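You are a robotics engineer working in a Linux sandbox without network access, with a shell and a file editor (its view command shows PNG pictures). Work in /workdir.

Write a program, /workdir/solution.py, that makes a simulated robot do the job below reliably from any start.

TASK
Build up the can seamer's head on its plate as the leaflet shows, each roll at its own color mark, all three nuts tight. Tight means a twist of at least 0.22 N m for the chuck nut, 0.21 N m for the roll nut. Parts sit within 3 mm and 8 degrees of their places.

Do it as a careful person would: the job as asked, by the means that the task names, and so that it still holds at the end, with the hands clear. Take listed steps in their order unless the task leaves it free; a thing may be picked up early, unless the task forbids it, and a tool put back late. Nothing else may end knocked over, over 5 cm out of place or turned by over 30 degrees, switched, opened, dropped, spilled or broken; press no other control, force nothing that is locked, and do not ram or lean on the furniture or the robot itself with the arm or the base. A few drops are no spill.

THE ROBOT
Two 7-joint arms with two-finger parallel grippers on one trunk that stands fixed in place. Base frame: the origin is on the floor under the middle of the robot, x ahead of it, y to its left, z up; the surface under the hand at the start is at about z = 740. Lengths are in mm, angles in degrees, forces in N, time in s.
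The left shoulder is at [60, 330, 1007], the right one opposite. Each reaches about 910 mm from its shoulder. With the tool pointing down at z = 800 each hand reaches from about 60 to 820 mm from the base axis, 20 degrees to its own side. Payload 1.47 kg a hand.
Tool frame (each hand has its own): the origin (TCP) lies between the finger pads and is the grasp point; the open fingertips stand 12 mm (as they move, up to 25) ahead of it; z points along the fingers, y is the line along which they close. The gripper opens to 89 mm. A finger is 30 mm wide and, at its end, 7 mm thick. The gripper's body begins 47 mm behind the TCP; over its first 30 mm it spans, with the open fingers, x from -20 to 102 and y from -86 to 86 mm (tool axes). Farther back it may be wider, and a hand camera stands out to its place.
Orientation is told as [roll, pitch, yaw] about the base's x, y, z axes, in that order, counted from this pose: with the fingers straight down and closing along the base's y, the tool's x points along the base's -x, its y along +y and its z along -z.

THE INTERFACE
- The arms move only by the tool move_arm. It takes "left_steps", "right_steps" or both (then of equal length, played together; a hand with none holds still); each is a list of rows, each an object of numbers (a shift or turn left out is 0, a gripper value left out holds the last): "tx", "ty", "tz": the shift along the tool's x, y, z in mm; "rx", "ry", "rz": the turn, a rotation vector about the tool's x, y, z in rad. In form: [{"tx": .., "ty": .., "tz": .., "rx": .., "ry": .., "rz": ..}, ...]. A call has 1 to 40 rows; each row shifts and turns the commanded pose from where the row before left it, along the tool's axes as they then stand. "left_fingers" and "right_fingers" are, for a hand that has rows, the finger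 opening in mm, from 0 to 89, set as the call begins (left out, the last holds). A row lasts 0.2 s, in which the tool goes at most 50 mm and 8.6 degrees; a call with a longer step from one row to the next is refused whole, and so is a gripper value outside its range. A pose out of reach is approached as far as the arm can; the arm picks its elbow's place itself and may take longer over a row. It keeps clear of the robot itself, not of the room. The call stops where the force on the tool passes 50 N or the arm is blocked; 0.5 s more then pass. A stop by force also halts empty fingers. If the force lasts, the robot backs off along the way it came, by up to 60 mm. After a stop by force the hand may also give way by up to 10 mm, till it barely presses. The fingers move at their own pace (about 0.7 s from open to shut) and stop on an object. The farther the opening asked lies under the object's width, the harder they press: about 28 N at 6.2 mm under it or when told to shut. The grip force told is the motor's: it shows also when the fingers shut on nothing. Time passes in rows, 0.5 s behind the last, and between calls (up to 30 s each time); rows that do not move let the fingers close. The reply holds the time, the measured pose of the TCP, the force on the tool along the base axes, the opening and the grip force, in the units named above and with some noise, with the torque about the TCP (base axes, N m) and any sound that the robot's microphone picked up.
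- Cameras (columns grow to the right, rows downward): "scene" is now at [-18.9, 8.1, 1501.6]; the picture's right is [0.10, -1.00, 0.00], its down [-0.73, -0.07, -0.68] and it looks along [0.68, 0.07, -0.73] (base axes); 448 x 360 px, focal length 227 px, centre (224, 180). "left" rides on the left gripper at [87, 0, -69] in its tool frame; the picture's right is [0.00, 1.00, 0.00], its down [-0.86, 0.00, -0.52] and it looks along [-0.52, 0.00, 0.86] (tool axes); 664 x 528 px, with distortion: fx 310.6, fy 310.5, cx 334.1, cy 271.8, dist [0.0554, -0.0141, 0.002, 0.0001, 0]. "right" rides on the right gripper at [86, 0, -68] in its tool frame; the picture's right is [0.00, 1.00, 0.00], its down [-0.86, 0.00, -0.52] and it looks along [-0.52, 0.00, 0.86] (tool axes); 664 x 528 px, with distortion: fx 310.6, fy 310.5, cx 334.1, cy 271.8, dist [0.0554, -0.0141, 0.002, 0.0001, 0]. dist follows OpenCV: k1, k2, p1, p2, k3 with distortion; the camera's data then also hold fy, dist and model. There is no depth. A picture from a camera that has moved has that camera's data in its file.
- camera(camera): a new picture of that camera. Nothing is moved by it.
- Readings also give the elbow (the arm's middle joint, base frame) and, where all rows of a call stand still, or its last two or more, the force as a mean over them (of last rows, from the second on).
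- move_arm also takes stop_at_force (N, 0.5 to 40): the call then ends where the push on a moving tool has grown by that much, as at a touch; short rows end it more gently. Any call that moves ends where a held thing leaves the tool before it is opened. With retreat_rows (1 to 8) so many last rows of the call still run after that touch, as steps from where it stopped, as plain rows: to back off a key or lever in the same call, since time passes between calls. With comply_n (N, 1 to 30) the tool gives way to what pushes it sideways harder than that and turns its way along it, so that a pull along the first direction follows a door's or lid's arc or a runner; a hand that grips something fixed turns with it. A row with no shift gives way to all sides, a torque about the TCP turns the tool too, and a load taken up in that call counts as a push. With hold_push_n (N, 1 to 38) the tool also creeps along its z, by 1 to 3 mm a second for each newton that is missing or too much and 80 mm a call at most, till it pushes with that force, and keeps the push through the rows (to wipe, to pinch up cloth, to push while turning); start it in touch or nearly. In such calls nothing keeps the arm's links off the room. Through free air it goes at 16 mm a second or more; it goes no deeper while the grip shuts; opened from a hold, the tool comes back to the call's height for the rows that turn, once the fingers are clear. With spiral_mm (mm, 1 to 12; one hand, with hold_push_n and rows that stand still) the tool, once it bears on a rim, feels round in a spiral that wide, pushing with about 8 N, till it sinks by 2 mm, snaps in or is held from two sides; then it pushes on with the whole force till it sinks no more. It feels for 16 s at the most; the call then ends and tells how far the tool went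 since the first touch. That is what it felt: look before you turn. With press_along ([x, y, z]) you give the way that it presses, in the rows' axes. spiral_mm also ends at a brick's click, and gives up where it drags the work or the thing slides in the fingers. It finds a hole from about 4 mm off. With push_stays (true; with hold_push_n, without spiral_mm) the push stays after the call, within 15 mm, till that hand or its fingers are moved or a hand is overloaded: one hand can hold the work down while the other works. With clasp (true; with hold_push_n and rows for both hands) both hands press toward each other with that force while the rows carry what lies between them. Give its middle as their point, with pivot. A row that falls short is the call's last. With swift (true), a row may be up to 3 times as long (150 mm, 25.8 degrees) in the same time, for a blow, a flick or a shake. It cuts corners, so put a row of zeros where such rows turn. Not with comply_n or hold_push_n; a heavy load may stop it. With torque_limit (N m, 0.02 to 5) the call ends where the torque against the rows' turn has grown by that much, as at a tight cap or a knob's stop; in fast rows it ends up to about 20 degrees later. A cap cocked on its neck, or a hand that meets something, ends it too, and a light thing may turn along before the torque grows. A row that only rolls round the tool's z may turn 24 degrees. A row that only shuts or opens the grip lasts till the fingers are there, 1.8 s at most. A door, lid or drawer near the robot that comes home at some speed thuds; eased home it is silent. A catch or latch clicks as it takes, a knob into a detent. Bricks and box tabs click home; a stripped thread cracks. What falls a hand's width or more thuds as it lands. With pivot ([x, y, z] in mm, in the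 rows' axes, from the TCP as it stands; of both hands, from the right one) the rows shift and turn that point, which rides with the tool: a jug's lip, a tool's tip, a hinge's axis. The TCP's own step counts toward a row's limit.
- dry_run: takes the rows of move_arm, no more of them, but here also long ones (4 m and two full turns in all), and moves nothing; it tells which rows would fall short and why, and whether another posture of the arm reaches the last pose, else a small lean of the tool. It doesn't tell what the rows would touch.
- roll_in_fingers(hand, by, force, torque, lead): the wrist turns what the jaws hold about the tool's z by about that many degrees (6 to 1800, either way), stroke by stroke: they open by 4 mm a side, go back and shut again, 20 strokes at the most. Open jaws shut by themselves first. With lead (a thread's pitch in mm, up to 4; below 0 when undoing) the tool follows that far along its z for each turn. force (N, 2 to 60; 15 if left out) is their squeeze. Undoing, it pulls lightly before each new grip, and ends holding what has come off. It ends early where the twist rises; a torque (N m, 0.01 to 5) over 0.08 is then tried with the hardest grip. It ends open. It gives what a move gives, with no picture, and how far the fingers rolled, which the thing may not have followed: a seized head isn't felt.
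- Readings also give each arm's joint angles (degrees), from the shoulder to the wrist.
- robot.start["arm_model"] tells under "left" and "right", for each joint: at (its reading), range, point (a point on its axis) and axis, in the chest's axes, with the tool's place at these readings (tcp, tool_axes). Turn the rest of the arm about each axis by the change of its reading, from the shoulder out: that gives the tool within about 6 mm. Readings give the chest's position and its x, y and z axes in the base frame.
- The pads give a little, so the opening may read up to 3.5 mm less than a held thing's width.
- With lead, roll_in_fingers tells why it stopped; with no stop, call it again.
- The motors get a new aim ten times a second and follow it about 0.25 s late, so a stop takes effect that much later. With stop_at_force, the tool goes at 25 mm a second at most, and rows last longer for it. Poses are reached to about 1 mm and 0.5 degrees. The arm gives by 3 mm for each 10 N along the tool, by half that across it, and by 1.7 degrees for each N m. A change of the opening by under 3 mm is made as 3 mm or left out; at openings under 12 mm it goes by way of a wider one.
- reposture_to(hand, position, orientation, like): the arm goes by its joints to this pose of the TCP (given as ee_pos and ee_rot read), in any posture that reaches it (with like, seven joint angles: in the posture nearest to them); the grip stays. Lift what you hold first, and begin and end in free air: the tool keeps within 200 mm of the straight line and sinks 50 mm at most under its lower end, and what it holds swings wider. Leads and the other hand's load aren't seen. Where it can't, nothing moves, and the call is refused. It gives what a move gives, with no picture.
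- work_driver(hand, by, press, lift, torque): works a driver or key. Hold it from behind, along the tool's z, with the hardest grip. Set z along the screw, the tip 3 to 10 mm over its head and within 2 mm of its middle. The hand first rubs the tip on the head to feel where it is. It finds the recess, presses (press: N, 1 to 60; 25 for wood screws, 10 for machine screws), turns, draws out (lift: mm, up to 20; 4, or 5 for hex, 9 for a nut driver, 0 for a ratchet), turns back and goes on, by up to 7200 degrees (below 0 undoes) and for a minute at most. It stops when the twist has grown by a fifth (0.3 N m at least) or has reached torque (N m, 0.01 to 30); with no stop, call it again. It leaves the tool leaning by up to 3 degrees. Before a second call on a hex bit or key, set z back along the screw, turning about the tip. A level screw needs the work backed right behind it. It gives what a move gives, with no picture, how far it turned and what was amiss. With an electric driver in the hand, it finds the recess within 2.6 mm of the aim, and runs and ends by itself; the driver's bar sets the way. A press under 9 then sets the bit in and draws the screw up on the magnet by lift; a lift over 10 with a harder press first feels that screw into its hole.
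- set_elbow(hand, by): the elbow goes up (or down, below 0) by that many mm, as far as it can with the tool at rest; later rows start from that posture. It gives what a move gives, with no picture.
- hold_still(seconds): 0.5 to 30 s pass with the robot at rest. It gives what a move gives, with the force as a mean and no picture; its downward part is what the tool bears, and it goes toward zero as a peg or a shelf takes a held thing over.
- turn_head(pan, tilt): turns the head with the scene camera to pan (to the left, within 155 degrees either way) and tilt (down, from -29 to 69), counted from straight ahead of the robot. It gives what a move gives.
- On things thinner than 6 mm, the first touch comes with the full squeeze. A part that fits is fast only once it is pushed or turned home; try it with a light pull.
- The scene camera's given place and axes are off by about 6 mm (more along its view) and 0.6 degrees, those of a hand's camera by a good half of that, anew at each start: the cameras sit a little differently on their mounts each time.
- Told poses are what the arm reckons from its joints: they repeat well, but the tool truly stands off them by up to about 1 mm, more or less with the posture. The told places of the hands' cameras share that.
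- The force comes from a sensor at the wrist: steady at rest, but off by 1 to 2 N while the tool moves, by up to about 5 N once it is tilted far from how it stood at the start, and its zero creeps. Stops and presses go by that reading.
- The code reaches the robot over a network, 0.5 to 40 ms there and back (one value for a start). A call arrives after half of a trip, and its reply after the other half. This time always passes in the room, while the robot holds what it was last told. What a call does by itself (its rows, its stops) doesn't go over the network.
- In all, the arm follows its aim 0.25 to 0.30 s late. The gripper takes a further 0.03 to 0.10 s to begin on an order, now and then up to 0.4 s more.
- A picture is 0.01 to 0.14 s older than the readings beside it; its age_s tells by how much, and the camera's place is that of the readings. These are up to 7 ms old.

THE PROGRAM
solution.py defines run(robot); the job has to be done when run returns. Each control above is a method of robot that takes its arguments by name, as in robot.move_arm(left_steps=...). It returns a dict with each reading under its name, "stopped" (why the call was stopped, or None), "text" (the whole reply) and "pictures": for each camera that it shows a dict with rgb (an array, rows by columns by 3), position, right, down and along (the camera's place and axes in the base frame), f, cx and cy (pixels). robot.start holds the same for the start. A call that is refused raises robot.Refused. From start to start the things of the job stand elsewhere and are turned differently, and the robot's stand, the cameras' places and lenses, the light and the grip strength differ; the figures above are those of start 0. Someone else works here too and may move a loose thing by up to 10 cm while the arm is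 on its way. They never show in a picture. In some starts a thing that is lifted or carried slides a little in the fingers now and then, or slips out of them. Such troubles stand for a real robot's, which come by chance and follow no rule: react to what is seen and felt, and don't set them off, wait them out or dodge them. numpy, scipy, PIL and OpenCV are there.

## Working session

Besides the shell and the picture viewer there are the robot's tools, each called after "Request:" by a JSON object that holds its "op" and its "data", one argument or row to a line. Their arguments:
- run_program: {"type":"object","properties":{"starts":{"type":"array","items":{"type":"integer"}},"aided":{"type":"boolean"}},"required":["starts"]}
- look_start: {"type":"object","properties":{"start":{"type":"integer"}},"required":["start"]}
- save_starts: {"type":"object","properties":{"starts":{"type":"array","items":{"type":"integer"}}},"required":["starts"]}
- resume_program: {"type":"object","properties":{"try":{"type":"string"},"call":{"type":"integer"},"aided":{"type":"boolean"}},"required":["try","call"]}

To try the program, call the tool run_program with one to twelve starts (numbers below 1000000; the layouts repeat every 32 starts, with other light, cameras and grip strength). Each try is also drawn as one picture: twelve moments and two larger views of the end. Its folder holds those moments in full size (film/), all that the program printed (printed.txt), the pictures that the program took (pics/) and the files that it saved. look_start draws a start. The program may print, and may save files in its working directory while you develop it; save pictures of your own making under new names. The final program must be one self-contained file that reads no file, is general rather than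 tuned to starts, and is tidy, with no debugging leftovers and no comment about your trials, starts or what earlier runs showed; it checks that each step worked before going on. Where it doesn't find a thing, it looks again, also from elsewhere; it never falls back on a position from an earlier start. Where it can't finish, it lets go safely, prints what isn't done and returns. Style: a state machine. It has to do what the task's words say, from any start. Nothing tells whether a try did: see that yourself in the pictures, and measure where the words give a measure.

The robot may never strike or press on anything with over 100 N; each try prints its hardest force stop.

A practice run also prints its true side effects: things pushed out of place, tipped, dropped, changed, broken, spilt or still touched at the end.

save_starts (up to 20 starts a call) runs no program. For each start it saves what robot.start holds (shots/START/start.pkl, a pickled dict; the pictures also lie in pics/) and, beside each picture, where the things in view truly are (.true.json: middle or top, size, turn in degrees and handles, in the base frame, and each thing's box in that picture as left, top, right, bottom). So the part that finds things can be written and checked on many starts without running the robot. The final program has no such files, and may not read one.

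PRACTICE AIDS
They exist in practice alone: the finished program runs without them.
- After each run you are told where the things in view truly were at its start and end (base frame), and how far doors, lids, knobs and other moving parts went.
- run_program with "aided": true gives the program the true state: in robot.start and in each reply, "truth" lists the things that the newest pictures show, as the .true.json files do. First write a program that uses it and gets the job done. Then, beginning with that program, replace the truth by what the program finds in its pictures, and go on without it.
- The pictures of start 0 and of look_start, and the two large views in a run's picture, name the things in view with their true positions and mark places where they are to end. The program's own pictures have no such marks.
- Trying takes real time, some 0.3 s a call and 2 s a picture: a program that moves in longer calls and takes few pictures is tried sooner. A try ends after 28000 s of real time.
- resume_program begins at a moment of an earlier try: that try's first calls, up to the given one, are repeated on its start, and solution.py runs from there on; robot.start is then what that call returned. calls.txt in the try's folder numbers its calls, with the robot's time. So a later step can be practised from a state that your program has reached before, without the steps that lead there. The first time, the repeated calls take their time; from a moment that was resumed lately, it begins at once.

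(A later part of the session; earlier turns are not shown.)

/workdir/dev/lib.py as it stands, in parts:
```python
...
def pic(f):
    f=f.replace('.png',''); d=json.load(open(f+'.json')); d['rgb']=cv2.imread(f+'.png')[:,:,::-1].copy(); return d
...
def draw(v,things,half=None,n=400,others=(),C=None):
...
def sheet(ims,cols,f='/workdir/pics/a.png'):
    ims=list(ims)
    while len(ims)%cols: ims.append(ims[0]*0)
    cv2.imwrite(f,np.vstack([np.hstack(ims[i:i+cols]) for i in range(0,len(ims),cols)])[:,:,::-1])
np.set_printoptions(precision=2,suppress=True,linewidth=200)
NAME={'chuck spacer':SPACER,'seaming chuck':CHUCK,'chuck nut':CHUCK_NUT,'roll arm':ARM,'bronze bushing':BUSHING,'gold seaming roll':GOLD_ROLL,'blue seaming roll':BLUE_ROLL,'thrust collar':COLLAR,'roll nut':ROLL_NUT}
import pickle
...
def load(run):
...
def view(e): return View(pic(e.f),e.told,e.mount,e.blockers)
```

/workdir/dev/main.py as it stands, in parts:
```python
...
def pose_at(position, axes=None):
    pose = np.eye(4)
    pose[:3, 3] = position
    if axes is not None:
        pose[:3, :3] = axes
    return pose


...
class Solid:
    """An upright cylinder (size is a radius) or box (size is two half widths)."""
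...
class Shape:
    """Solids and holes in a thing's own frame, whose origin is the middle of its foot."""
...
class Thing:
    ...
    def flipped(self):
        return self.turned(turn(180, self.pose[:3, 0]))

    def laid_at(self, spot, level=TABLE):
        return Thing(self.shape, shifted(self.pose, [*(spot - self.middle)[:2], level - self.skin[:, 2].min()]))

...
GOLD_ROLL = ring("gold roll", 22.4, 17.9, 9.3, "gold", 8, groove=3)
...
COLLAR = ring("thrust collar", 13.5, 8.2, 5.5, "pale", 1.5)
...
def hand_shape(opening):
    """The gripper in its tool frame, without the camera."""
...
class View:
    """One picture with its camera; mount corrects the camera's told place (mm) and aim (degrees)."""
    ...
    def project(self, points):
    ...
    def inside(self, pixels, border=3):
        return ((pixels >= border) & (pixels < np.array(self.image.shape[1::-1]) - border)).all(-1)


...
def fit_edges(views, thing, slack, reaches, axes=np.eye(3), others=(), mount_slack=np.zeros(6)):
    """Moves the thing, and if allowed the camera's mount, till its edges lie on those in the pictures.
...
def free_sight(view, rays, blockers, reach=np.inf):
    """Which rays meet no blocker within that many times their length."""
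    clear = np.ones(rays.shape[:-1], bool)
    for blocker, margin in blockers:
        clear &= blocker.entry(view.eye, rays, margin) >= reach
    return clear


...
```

```bash
cd /workdir/dev; cat > t40.py <<'E'
from lib import *
c=[]
for run in sorted(os.path.basename(r) for r in glob.glob('/workdir/runs/01[78]_*')+glob.glob('/workdir/runs/02[01]_*')):
    try: R,F=load(run)
    except Exception: continue
    seen=set()
    for e in F:
        if e.n in seen: continue
        seen.add(e.n)
        for t in e.reply.get('truth') or []:
            if 'seaming roll' in t['name'] and 80<t['tilt']<100:
                d=np.linalg.norm(e.told[:3,3]-t['centre'])
                if d<200: c.append((d,run,e,t))
c.sort(key=lambda a:a[0]); ims=[]
for d,run,e,t in c:
    v=view(e); C=np.array(t['centre'])
    if v.inside(v.project(C),60) and free_sight(v,(C-v.eye)[None],v.blockers,1).all():
        im=draw(v,[Thing(COLLAR,pose_at([0,0,0]))],half=32,n=360,C=C); cv2.putText(im,'%s %d'%(run,t['tilt']),(3,16),0,.6,(255,255,0),2); ims.append(im)
    if len(ims)==12: break
print(len(c),len(ims)); sheet(ims,4)
E
python t40.py
```

```text
33 12
```

View /workdir/pics/a.png

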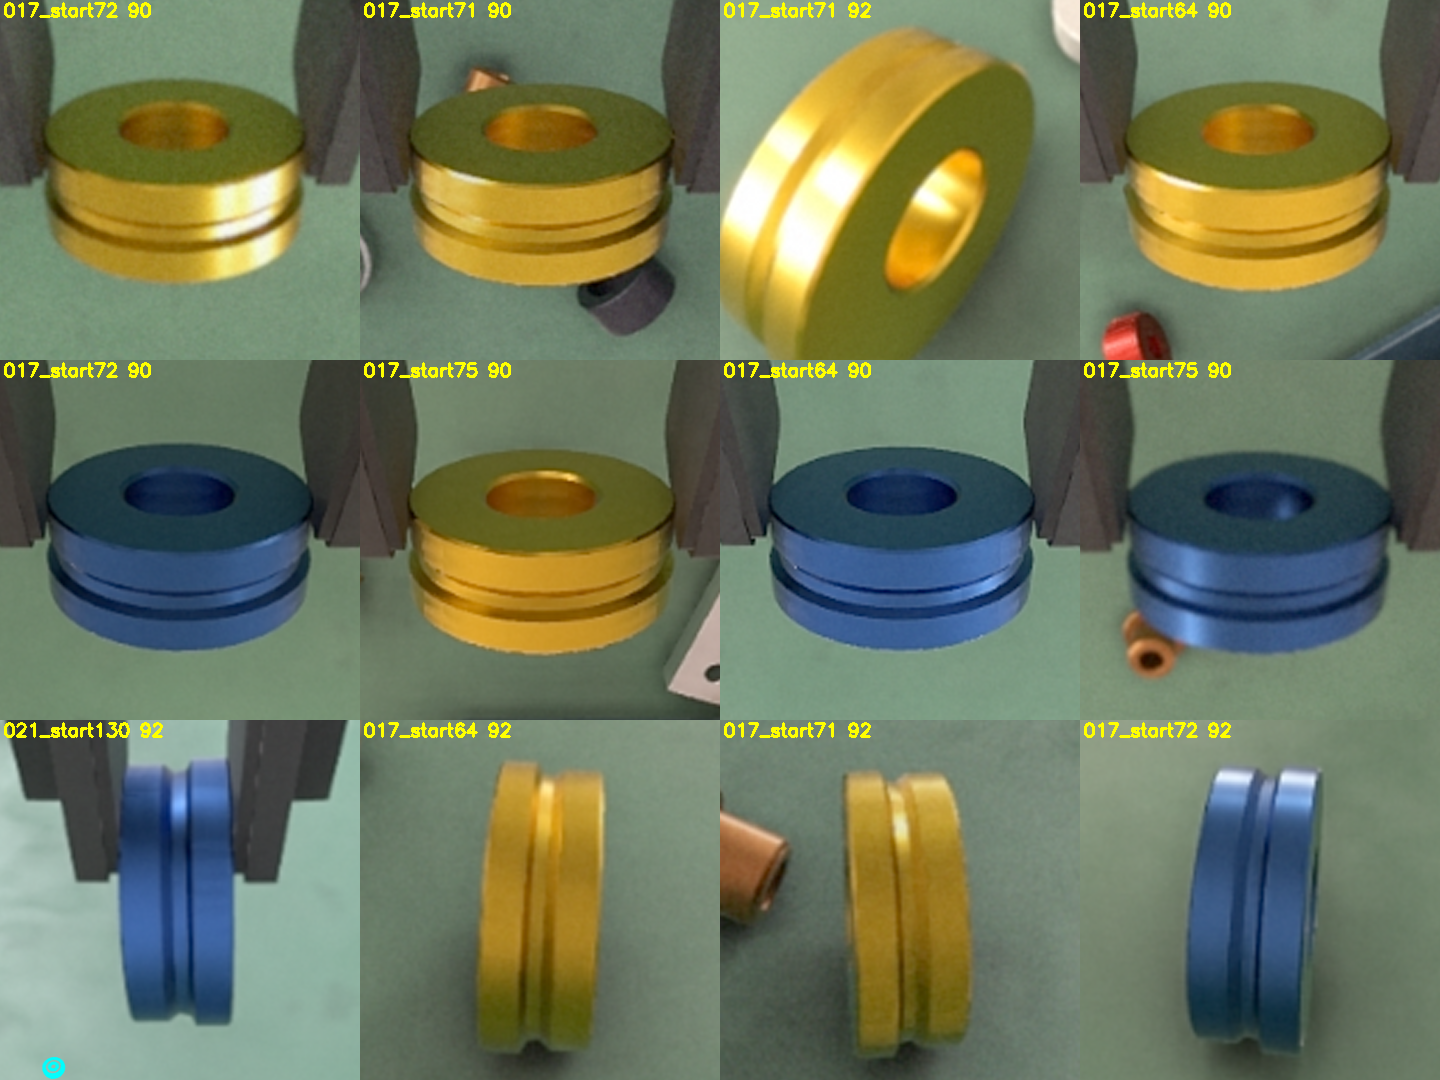

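```bash
cd /workdir; python - <<'E'
import glob,re,collections,numpy as np,pickle
D=collections.defaultdict(list)
for run in sorted(glob.glob('/workdir/runs/01[6-9]_*')+glob.glob('/workdir/runs/02[0-4]_*')):
    try: R,F=pickle.load(open(run+'/rec.pkl','rb'))
    except OSError: continue
    truth=None
    for n,k,o in R:
        if n=='camera' and o.get('truth'): truth=o['truth']
        for h in('left','right'):
            if n=='move_arm' and k.get(h+'_fingers')==0 and truth and 38<o[h+'_gripper_width']<48:
                p=np.array(o[h+'_ee_pos']); ts=[t for t in truth if 'seaming roll' in t['name'] and np.hypot(*(p[:2]-t['centre'][:2]))<14 and t['centre'][2]<752]
                if ts and ts[0]['tilt'] in(0,180): D[ts[0]['tilt'],ts[0]['name'][:4]].append((run[-12:],h[0],o[h+'_gripper_width'],o[h+'_grasp_force'],round(o[h+'_ee_rot'][1]),p[2]))
for k,v in sorted(D.items()):
    print(k,len(v),sorted(collections.Counter(a[2] for a in v if abs(a[4])<3).items()))
    if k[0]: print(v)
E
cd dev; cat > t41.py <<'E'
from lib import *
ims=[]
for run,nm in (('021_start130','blue'),('017_start72','blue'),('017_start64','gold'),('017_start71','gold')):
    R,F=load(run); c=[]
    for e in F:
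        for t in e.reply.get('truth') or []:
            if nm+' seaming roll'==t['name'] and t['tilt']==92: c.append((np.linalg.norm(e.told[:3,3]-t['centre']),e,t))
    c.sort(key=lambda a:a[0]); d,e,t=[a for a in c if view(a[1]).inside(view(a[1]).project(np.array(a[2]['centre'])),70)][0]
    print(t); ims.append(draw(view(e),[Thing(COLLAR,pose_at([0,0,0]))],half=27,n=700,C=np.array(t['centre'])))
sheet(ims,2)
E
python t41.py
```

```text
(0, 'blue') 82 [(43.7, 1), (43.9, 1), (44.0, 2), (44.1, 3), (44.3, 3), (44.4, 3), (44.5, 2), (44.8, 7), (44.9, 4), (45.0, 2), (45.1, 7), (45.2, 6), (45.3, 2), (45.4, 2)]
(0, 'gold') 101 [(43.9, 2), (44.0, 3), (44.1, 2), (44.3, 4), (44.4, 9), (44.5, 3), (44.7, 1), (45.1, 4), (45.2, 4), (45.3, 4), (45.4, 1), (45.5, 1)]
(180, 'blue') 2 [(45.2, 1), (45.6, 1)]
[('021_start130', 'l', 45.6, 28.1, 0, np.float64(770.4)), ('/024_start55', 'l', 45.2, 20.4, 0, np.float64(771.8))]
(180, 'gold') 1 []
[('020_start104', 'r', 44.4, 27.9, 10, np.float64(773.1))]
{'name': 'blue seaming roll', 'centre': [484.0, 18.0, 878.0], 'size': [46.0, 46.0, 17.0], 'yaw': -21.0, 'tilt': 92, 'foot_top_z': [847.0, 909.0]}
{'name': 'blue seaming roll', 'centre': [483.0, 390.0, 762.0], 'size': [46.0, 46.0, 17.0], 'yaw': -169.0, 'tilt': 92, 'foot_top_z': [729.0, 795.0]}
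{'name': 'gold seaming roll', 'centre': [428.0, 39.0, 762.0], 'size': [46.0, 46.0, 17.0], 'yaw': -130.0, 'tilt': 92, 'foot_top_z': [729.0, 795.0]}
{'name': 'gold seaming roll', 'centre': [425.0, -83.0, 763.0], 'size': [46.0, 46.0, 17.0], 'yaw': -130.0, 'tilt': 92, 'foot_top_z': [736.0, 789.0]}
```

View /workdir/pics/a.png

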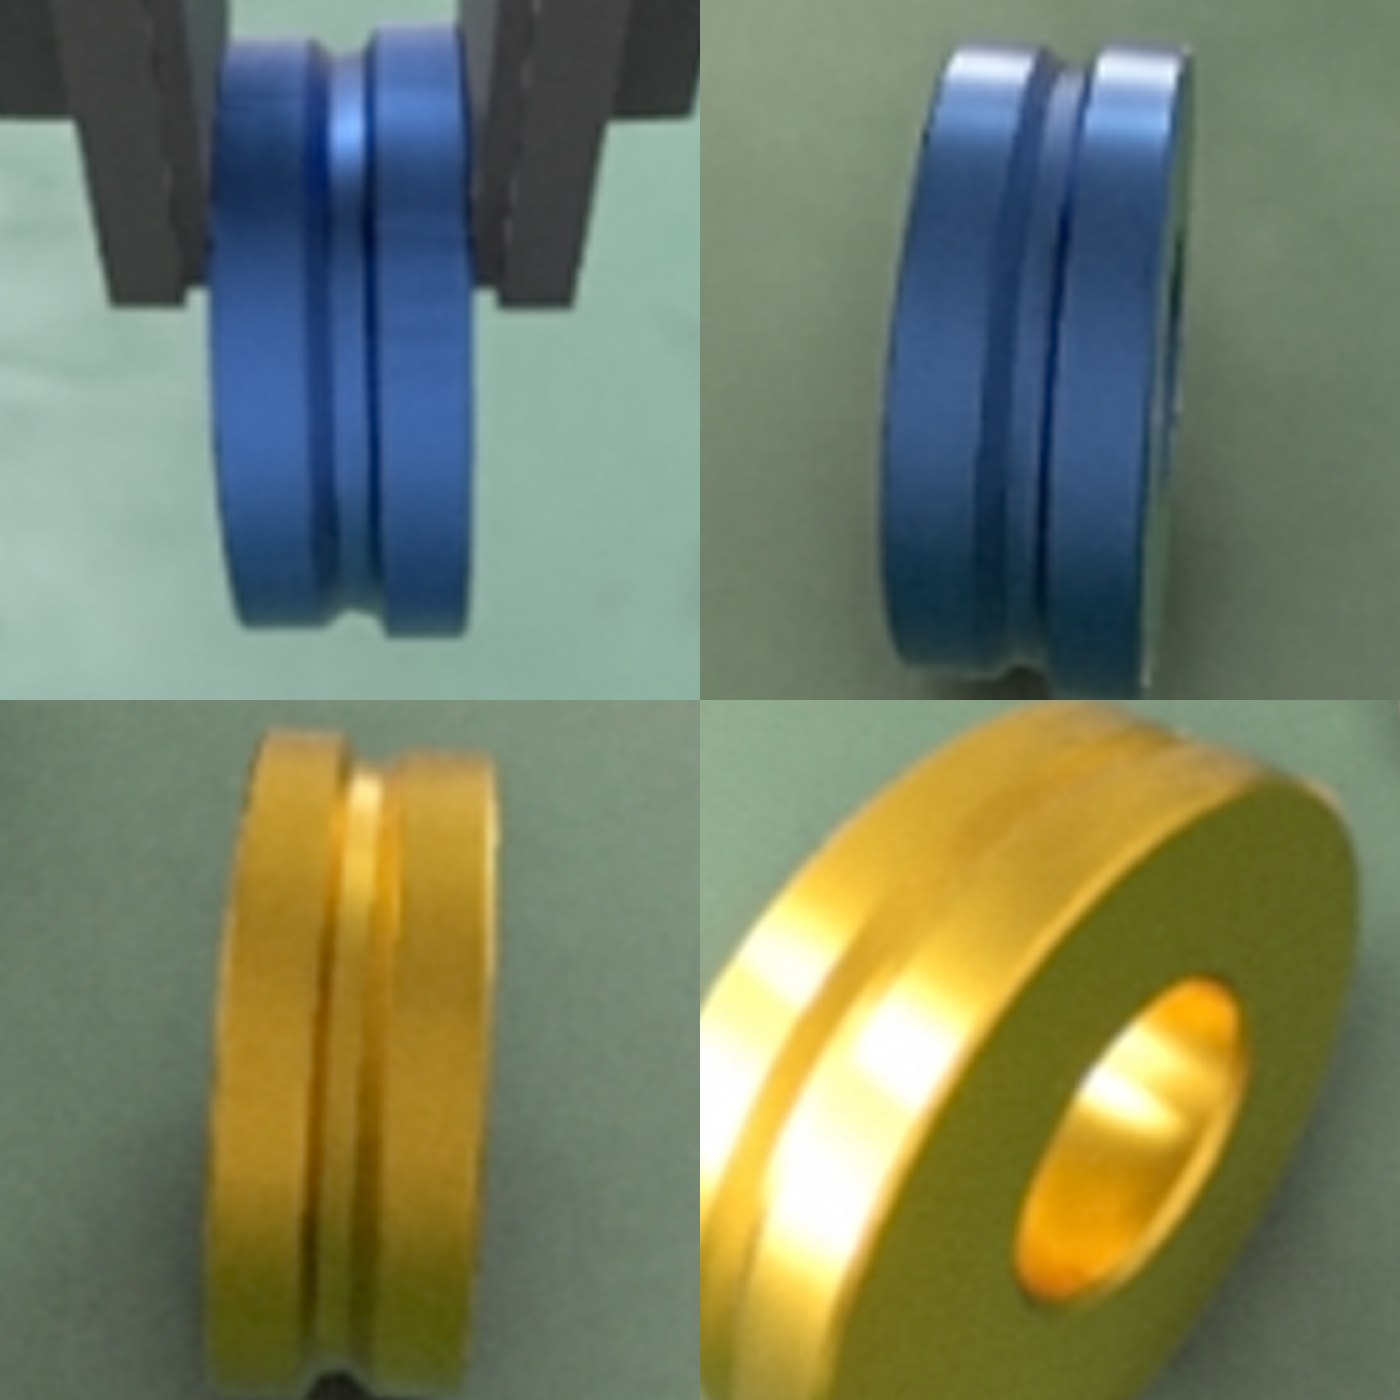

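```bash
cd /workdir/dev; cat > t42.py <<'E'
# near views of rolls lying flat on the table, with the truth's way up
from lib import *
from multiprocessing import Pool
def collect(run):
    try: R,F=load(run)
    except Exception: return []
    out=[]
    for e in F:
        if e.kind!='parts': continue
        for t in e.reply.get('truth') or []:
            if 'seaming roll' in t['name'] and t['tilt'] in(0,180) and t['centre'][2]<751:
                C=np.array(t['centre']); tool=np.array(e.reply[e.side+'_ee_pos'])
                if np.hypot(*(tool-C)[:2])<45 and tool[2]<900:
                    out.append((e,t))
    return [(e.f,e.told,e.mount,[(2*abs(b.shape.solids[3].centre[1])-7,b.pose,m) for b,m in e.blockers],t,run) for e,t in out]
if __name__=='__main__':
    runs=sorted(os.path.basename(r) for r in glob.glob('/workdir/runs/01[6-9]_*')+glob.glob('/workdir/runs/0[23]*_*'))
    with Pool(2) as p: out=sum(p.map(collect,runs),[])
    print(len(out),sum(o[4]['tilt']==180 for o in out)); pickle.dump(out,open('/tmp/rolls.pkl','wb'))
E
python t42.py; cat > t43.py <<'E'
from lib import *
from multiprocessing import Pool
D=pickle.load(open('/tmp/rolls.pkl','rb'))
def mk(d): return View(pic(d[0]),d[1],d[2],[(Thing(hand_shape(round(w)),p),m) for w,p,m in d[3]])
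def model(rb,rt,H,z1,z2,rg,ro,bore):
    return Shape('r',[Solid(rb,0,z1,rounding=ro),Solid(rg,z1,z2),Solid(rt,z2,H,rounding=ro)],[Solid(bore,0,H,rounding=0.4)],'gold',0,45,8,(90,180),Solid(23,0,H),True)
def sup(v,shape,t,flip):
    th=Thing(shape,pose_at([*t['centre'][:2],740]))
    if flip: th=th.flipped().laid_at(th.middle)
    return fit_edges([v],th,[2,2,0,0,0,0],(5,3,2,2,1.5))
if __name__=='__main__':
    S=D[::4]; V=[mk(d) for d in S]
    def f(p): m=model(*p); return np.mean([sup(v,m,d[4],d[4]['tilt']>90) for v,d in zip(V,S)])
    print('old',np.mean([sup(v,GOLD_ROLL,d[4],False) for v,d in zip(V,S)]))
    p=np.array([23,22.2,17.7,6.4,11.,20.5,.8,9.3]); best=f(p); print(best)
    for step in(.4,.2,.2,.1):
        for k in range(len(p)):
            for s in(step,-step):
                for _ in range(4):
                    q=p.copy(); q[k]+=s; b=f(q)
                    if b>best+1e-4 and q[6]>=0: p,best=q,b
                    else: break
        print(p,best,flush=True)
E
timeout 550 python t43.py
```

```text
multiprocessing.pool.RemoteTraceback: 
"""
Traceback (most recent call last):
  File "/workdir/dev/t42.py", line 12, in collect
    C=np.array(t['centre']); tool=np.array(e.reply[e.side+'_ee_pos'])
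                                           ~~~~~~~^^^^^^^^^^^^^^^^^^
KeyError: 'left_ee_pos'
"""

The above exception was the direct cause of the following exception:

Traceback (most recent call last):
  File "/workdir/dev/t42.py", line 18, in <module>
    with Pool(2) as p: out=sum(p.map(collect,runs),[])
                               ~~~~~^^^^^^^^^^^^^^
KeyError: 'left_ee_pos'
Traceback (most recent call last):
  File "/workdir/dev/t43.py", line 3, in <module>
    D=pickle.load(open('/tmp/rolls.pkl','rb'))
                  ~~~~^^^^^^^^^^^^^^^^^^^^^^^
FileNotFoundError: [Errno 2] No such file or directory: '/tmp/rolls.pkl'
```

```bash
cd /workdir; ls; ls runs | tail -30; wc -l src/*.py solution.py; cat dev/build.sh; cat dev/t42.py; cat dev/t43.py
```

```text
dev
montage.py
pics
runs
shots
solution.py
src
start0
022_start162
022_start163
022_start164
022_start165
022_start166
022_start167
023_start16
023_start17
023_start18
023_start19
023_start20
023_start21
023_start22
023_start23
023_start24
023_start25
023_start26
023_start27
024_start48
024_start49
024_start50
024_start51
024_start52
024_start53
024_start54
024_start55
024_start56
024_start57
024_start58
024_start59
   304 src/a_geometry.py
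   446 src/b_vision.py
   213 src/c_motion.py
   211 src/d_plan.py
   481 src/e_job.py
    64 src/z_debug.py
  1719 solution.py
  3438 total
#!/bin/sh
cd /workdir
if [ "$1" = final ]; then cat src/[a-y]_*.py > solution.py; else cat src/[a-z]_*.py > solution.py; fi
python -c "import ast;ast.parse(open('/workdir/solution.py').read())" && wc -l solution.py
# near views of rolls lying flat on the table, with the truth's way up
from lib import *
from multiprocessing import Pool
def collect(run):
    try: R,F=load(run)
    except Exception: return []
    out=[]
    for e in F:
        if e.kind!='parts': continue
        for t in e.reply.get('truth') or []:
            if 'seaming roll' in t['name'] and t['tilt'] in(0,180) and t['centre'][2]<751:
                C=np.array(t['centre']); tool=np.array(e.reply[e.side+'_ee_pos'])
                if np.hypot(*(tool-C)[:2])<45 and tool[2]<900:
                    out.append((e,t))
    return [(e.f,e.told,e.mount,[(2*abs(b.shape.solids[3].centre[1])-7,b.pose,m) for b,m in e.blockers],t,run) for e,t in out]
if __name__=='__main__':
    runs=sorted(os.path.basename(r) for r in glob.glob('/workdir/runs/01[6-9]_*')+glob.glob('/workdir/runs/0[23]*_*'))
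    with Pool(2) as p: out=sum(p.map(collect,runs),[])
    print(len(out),sum(o[4]['tilt']==180 for o in out)); pickle.dump(out,open('/tmp/rolls.pkl','wb'))
from lib import *
from multiprocessing import Pool
D=pickle.load(open('/tmp/rolls.pkl','rb'))
def mk(d): return View(pic(d[0]),d[1],d[2],[(Thing(hand_shape(round(w)),p),m) for w,p,m in d[3]])
def model(rb,rt,H,z1,z2,rg,ro,bore):
    return Shape('r',[Solid(rb,0,z1,rounding=ro),Solid(rg,z1,z2),Solid(rt,z2,H,rounding=ro)],[Solid(bore,0,H,rounding=0.4)],'gold',0,45,8,(90,180),Solid(23,0,H),True)
def sup(v,shape,t,flip):
    th=Thing(shape,pose_at([*t['centre'][:2],740]))
    if flip: th=th.flipped().laid_at(th.middle)
    return fit_edges([v],th,[2,2,0,0,0,0],(5,3,2,2,1.5))
if __name__=='__main__':
    S=D[::4]; V=[mk(d) for d in S]
    def f(p): m=model(*p); return np.mean([sup(v,m,d[4],d[4]['tilt']>90) for v,d in zip(V,S)])
    print('old',np.mean([sup(v,GOLD_ROLL,d[4],False) for v,d in zip(V,S)]))
    p=np.array([23,22.2,17.7,6.4,11.,20.5,.8,9.3]); best=f(p); print(best)
    for step in(.4,.2,.2,.1):
        for k in range(len(p)):
            for s in(step,-step):
                for _ in range(4):
                    q=p.copy(); q[k]+=s; b=f(q)
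                    if b>best+1e-4 and q[6]>=0: p,best=q,b
                    else: break
        print(p,best,flush=True)
```

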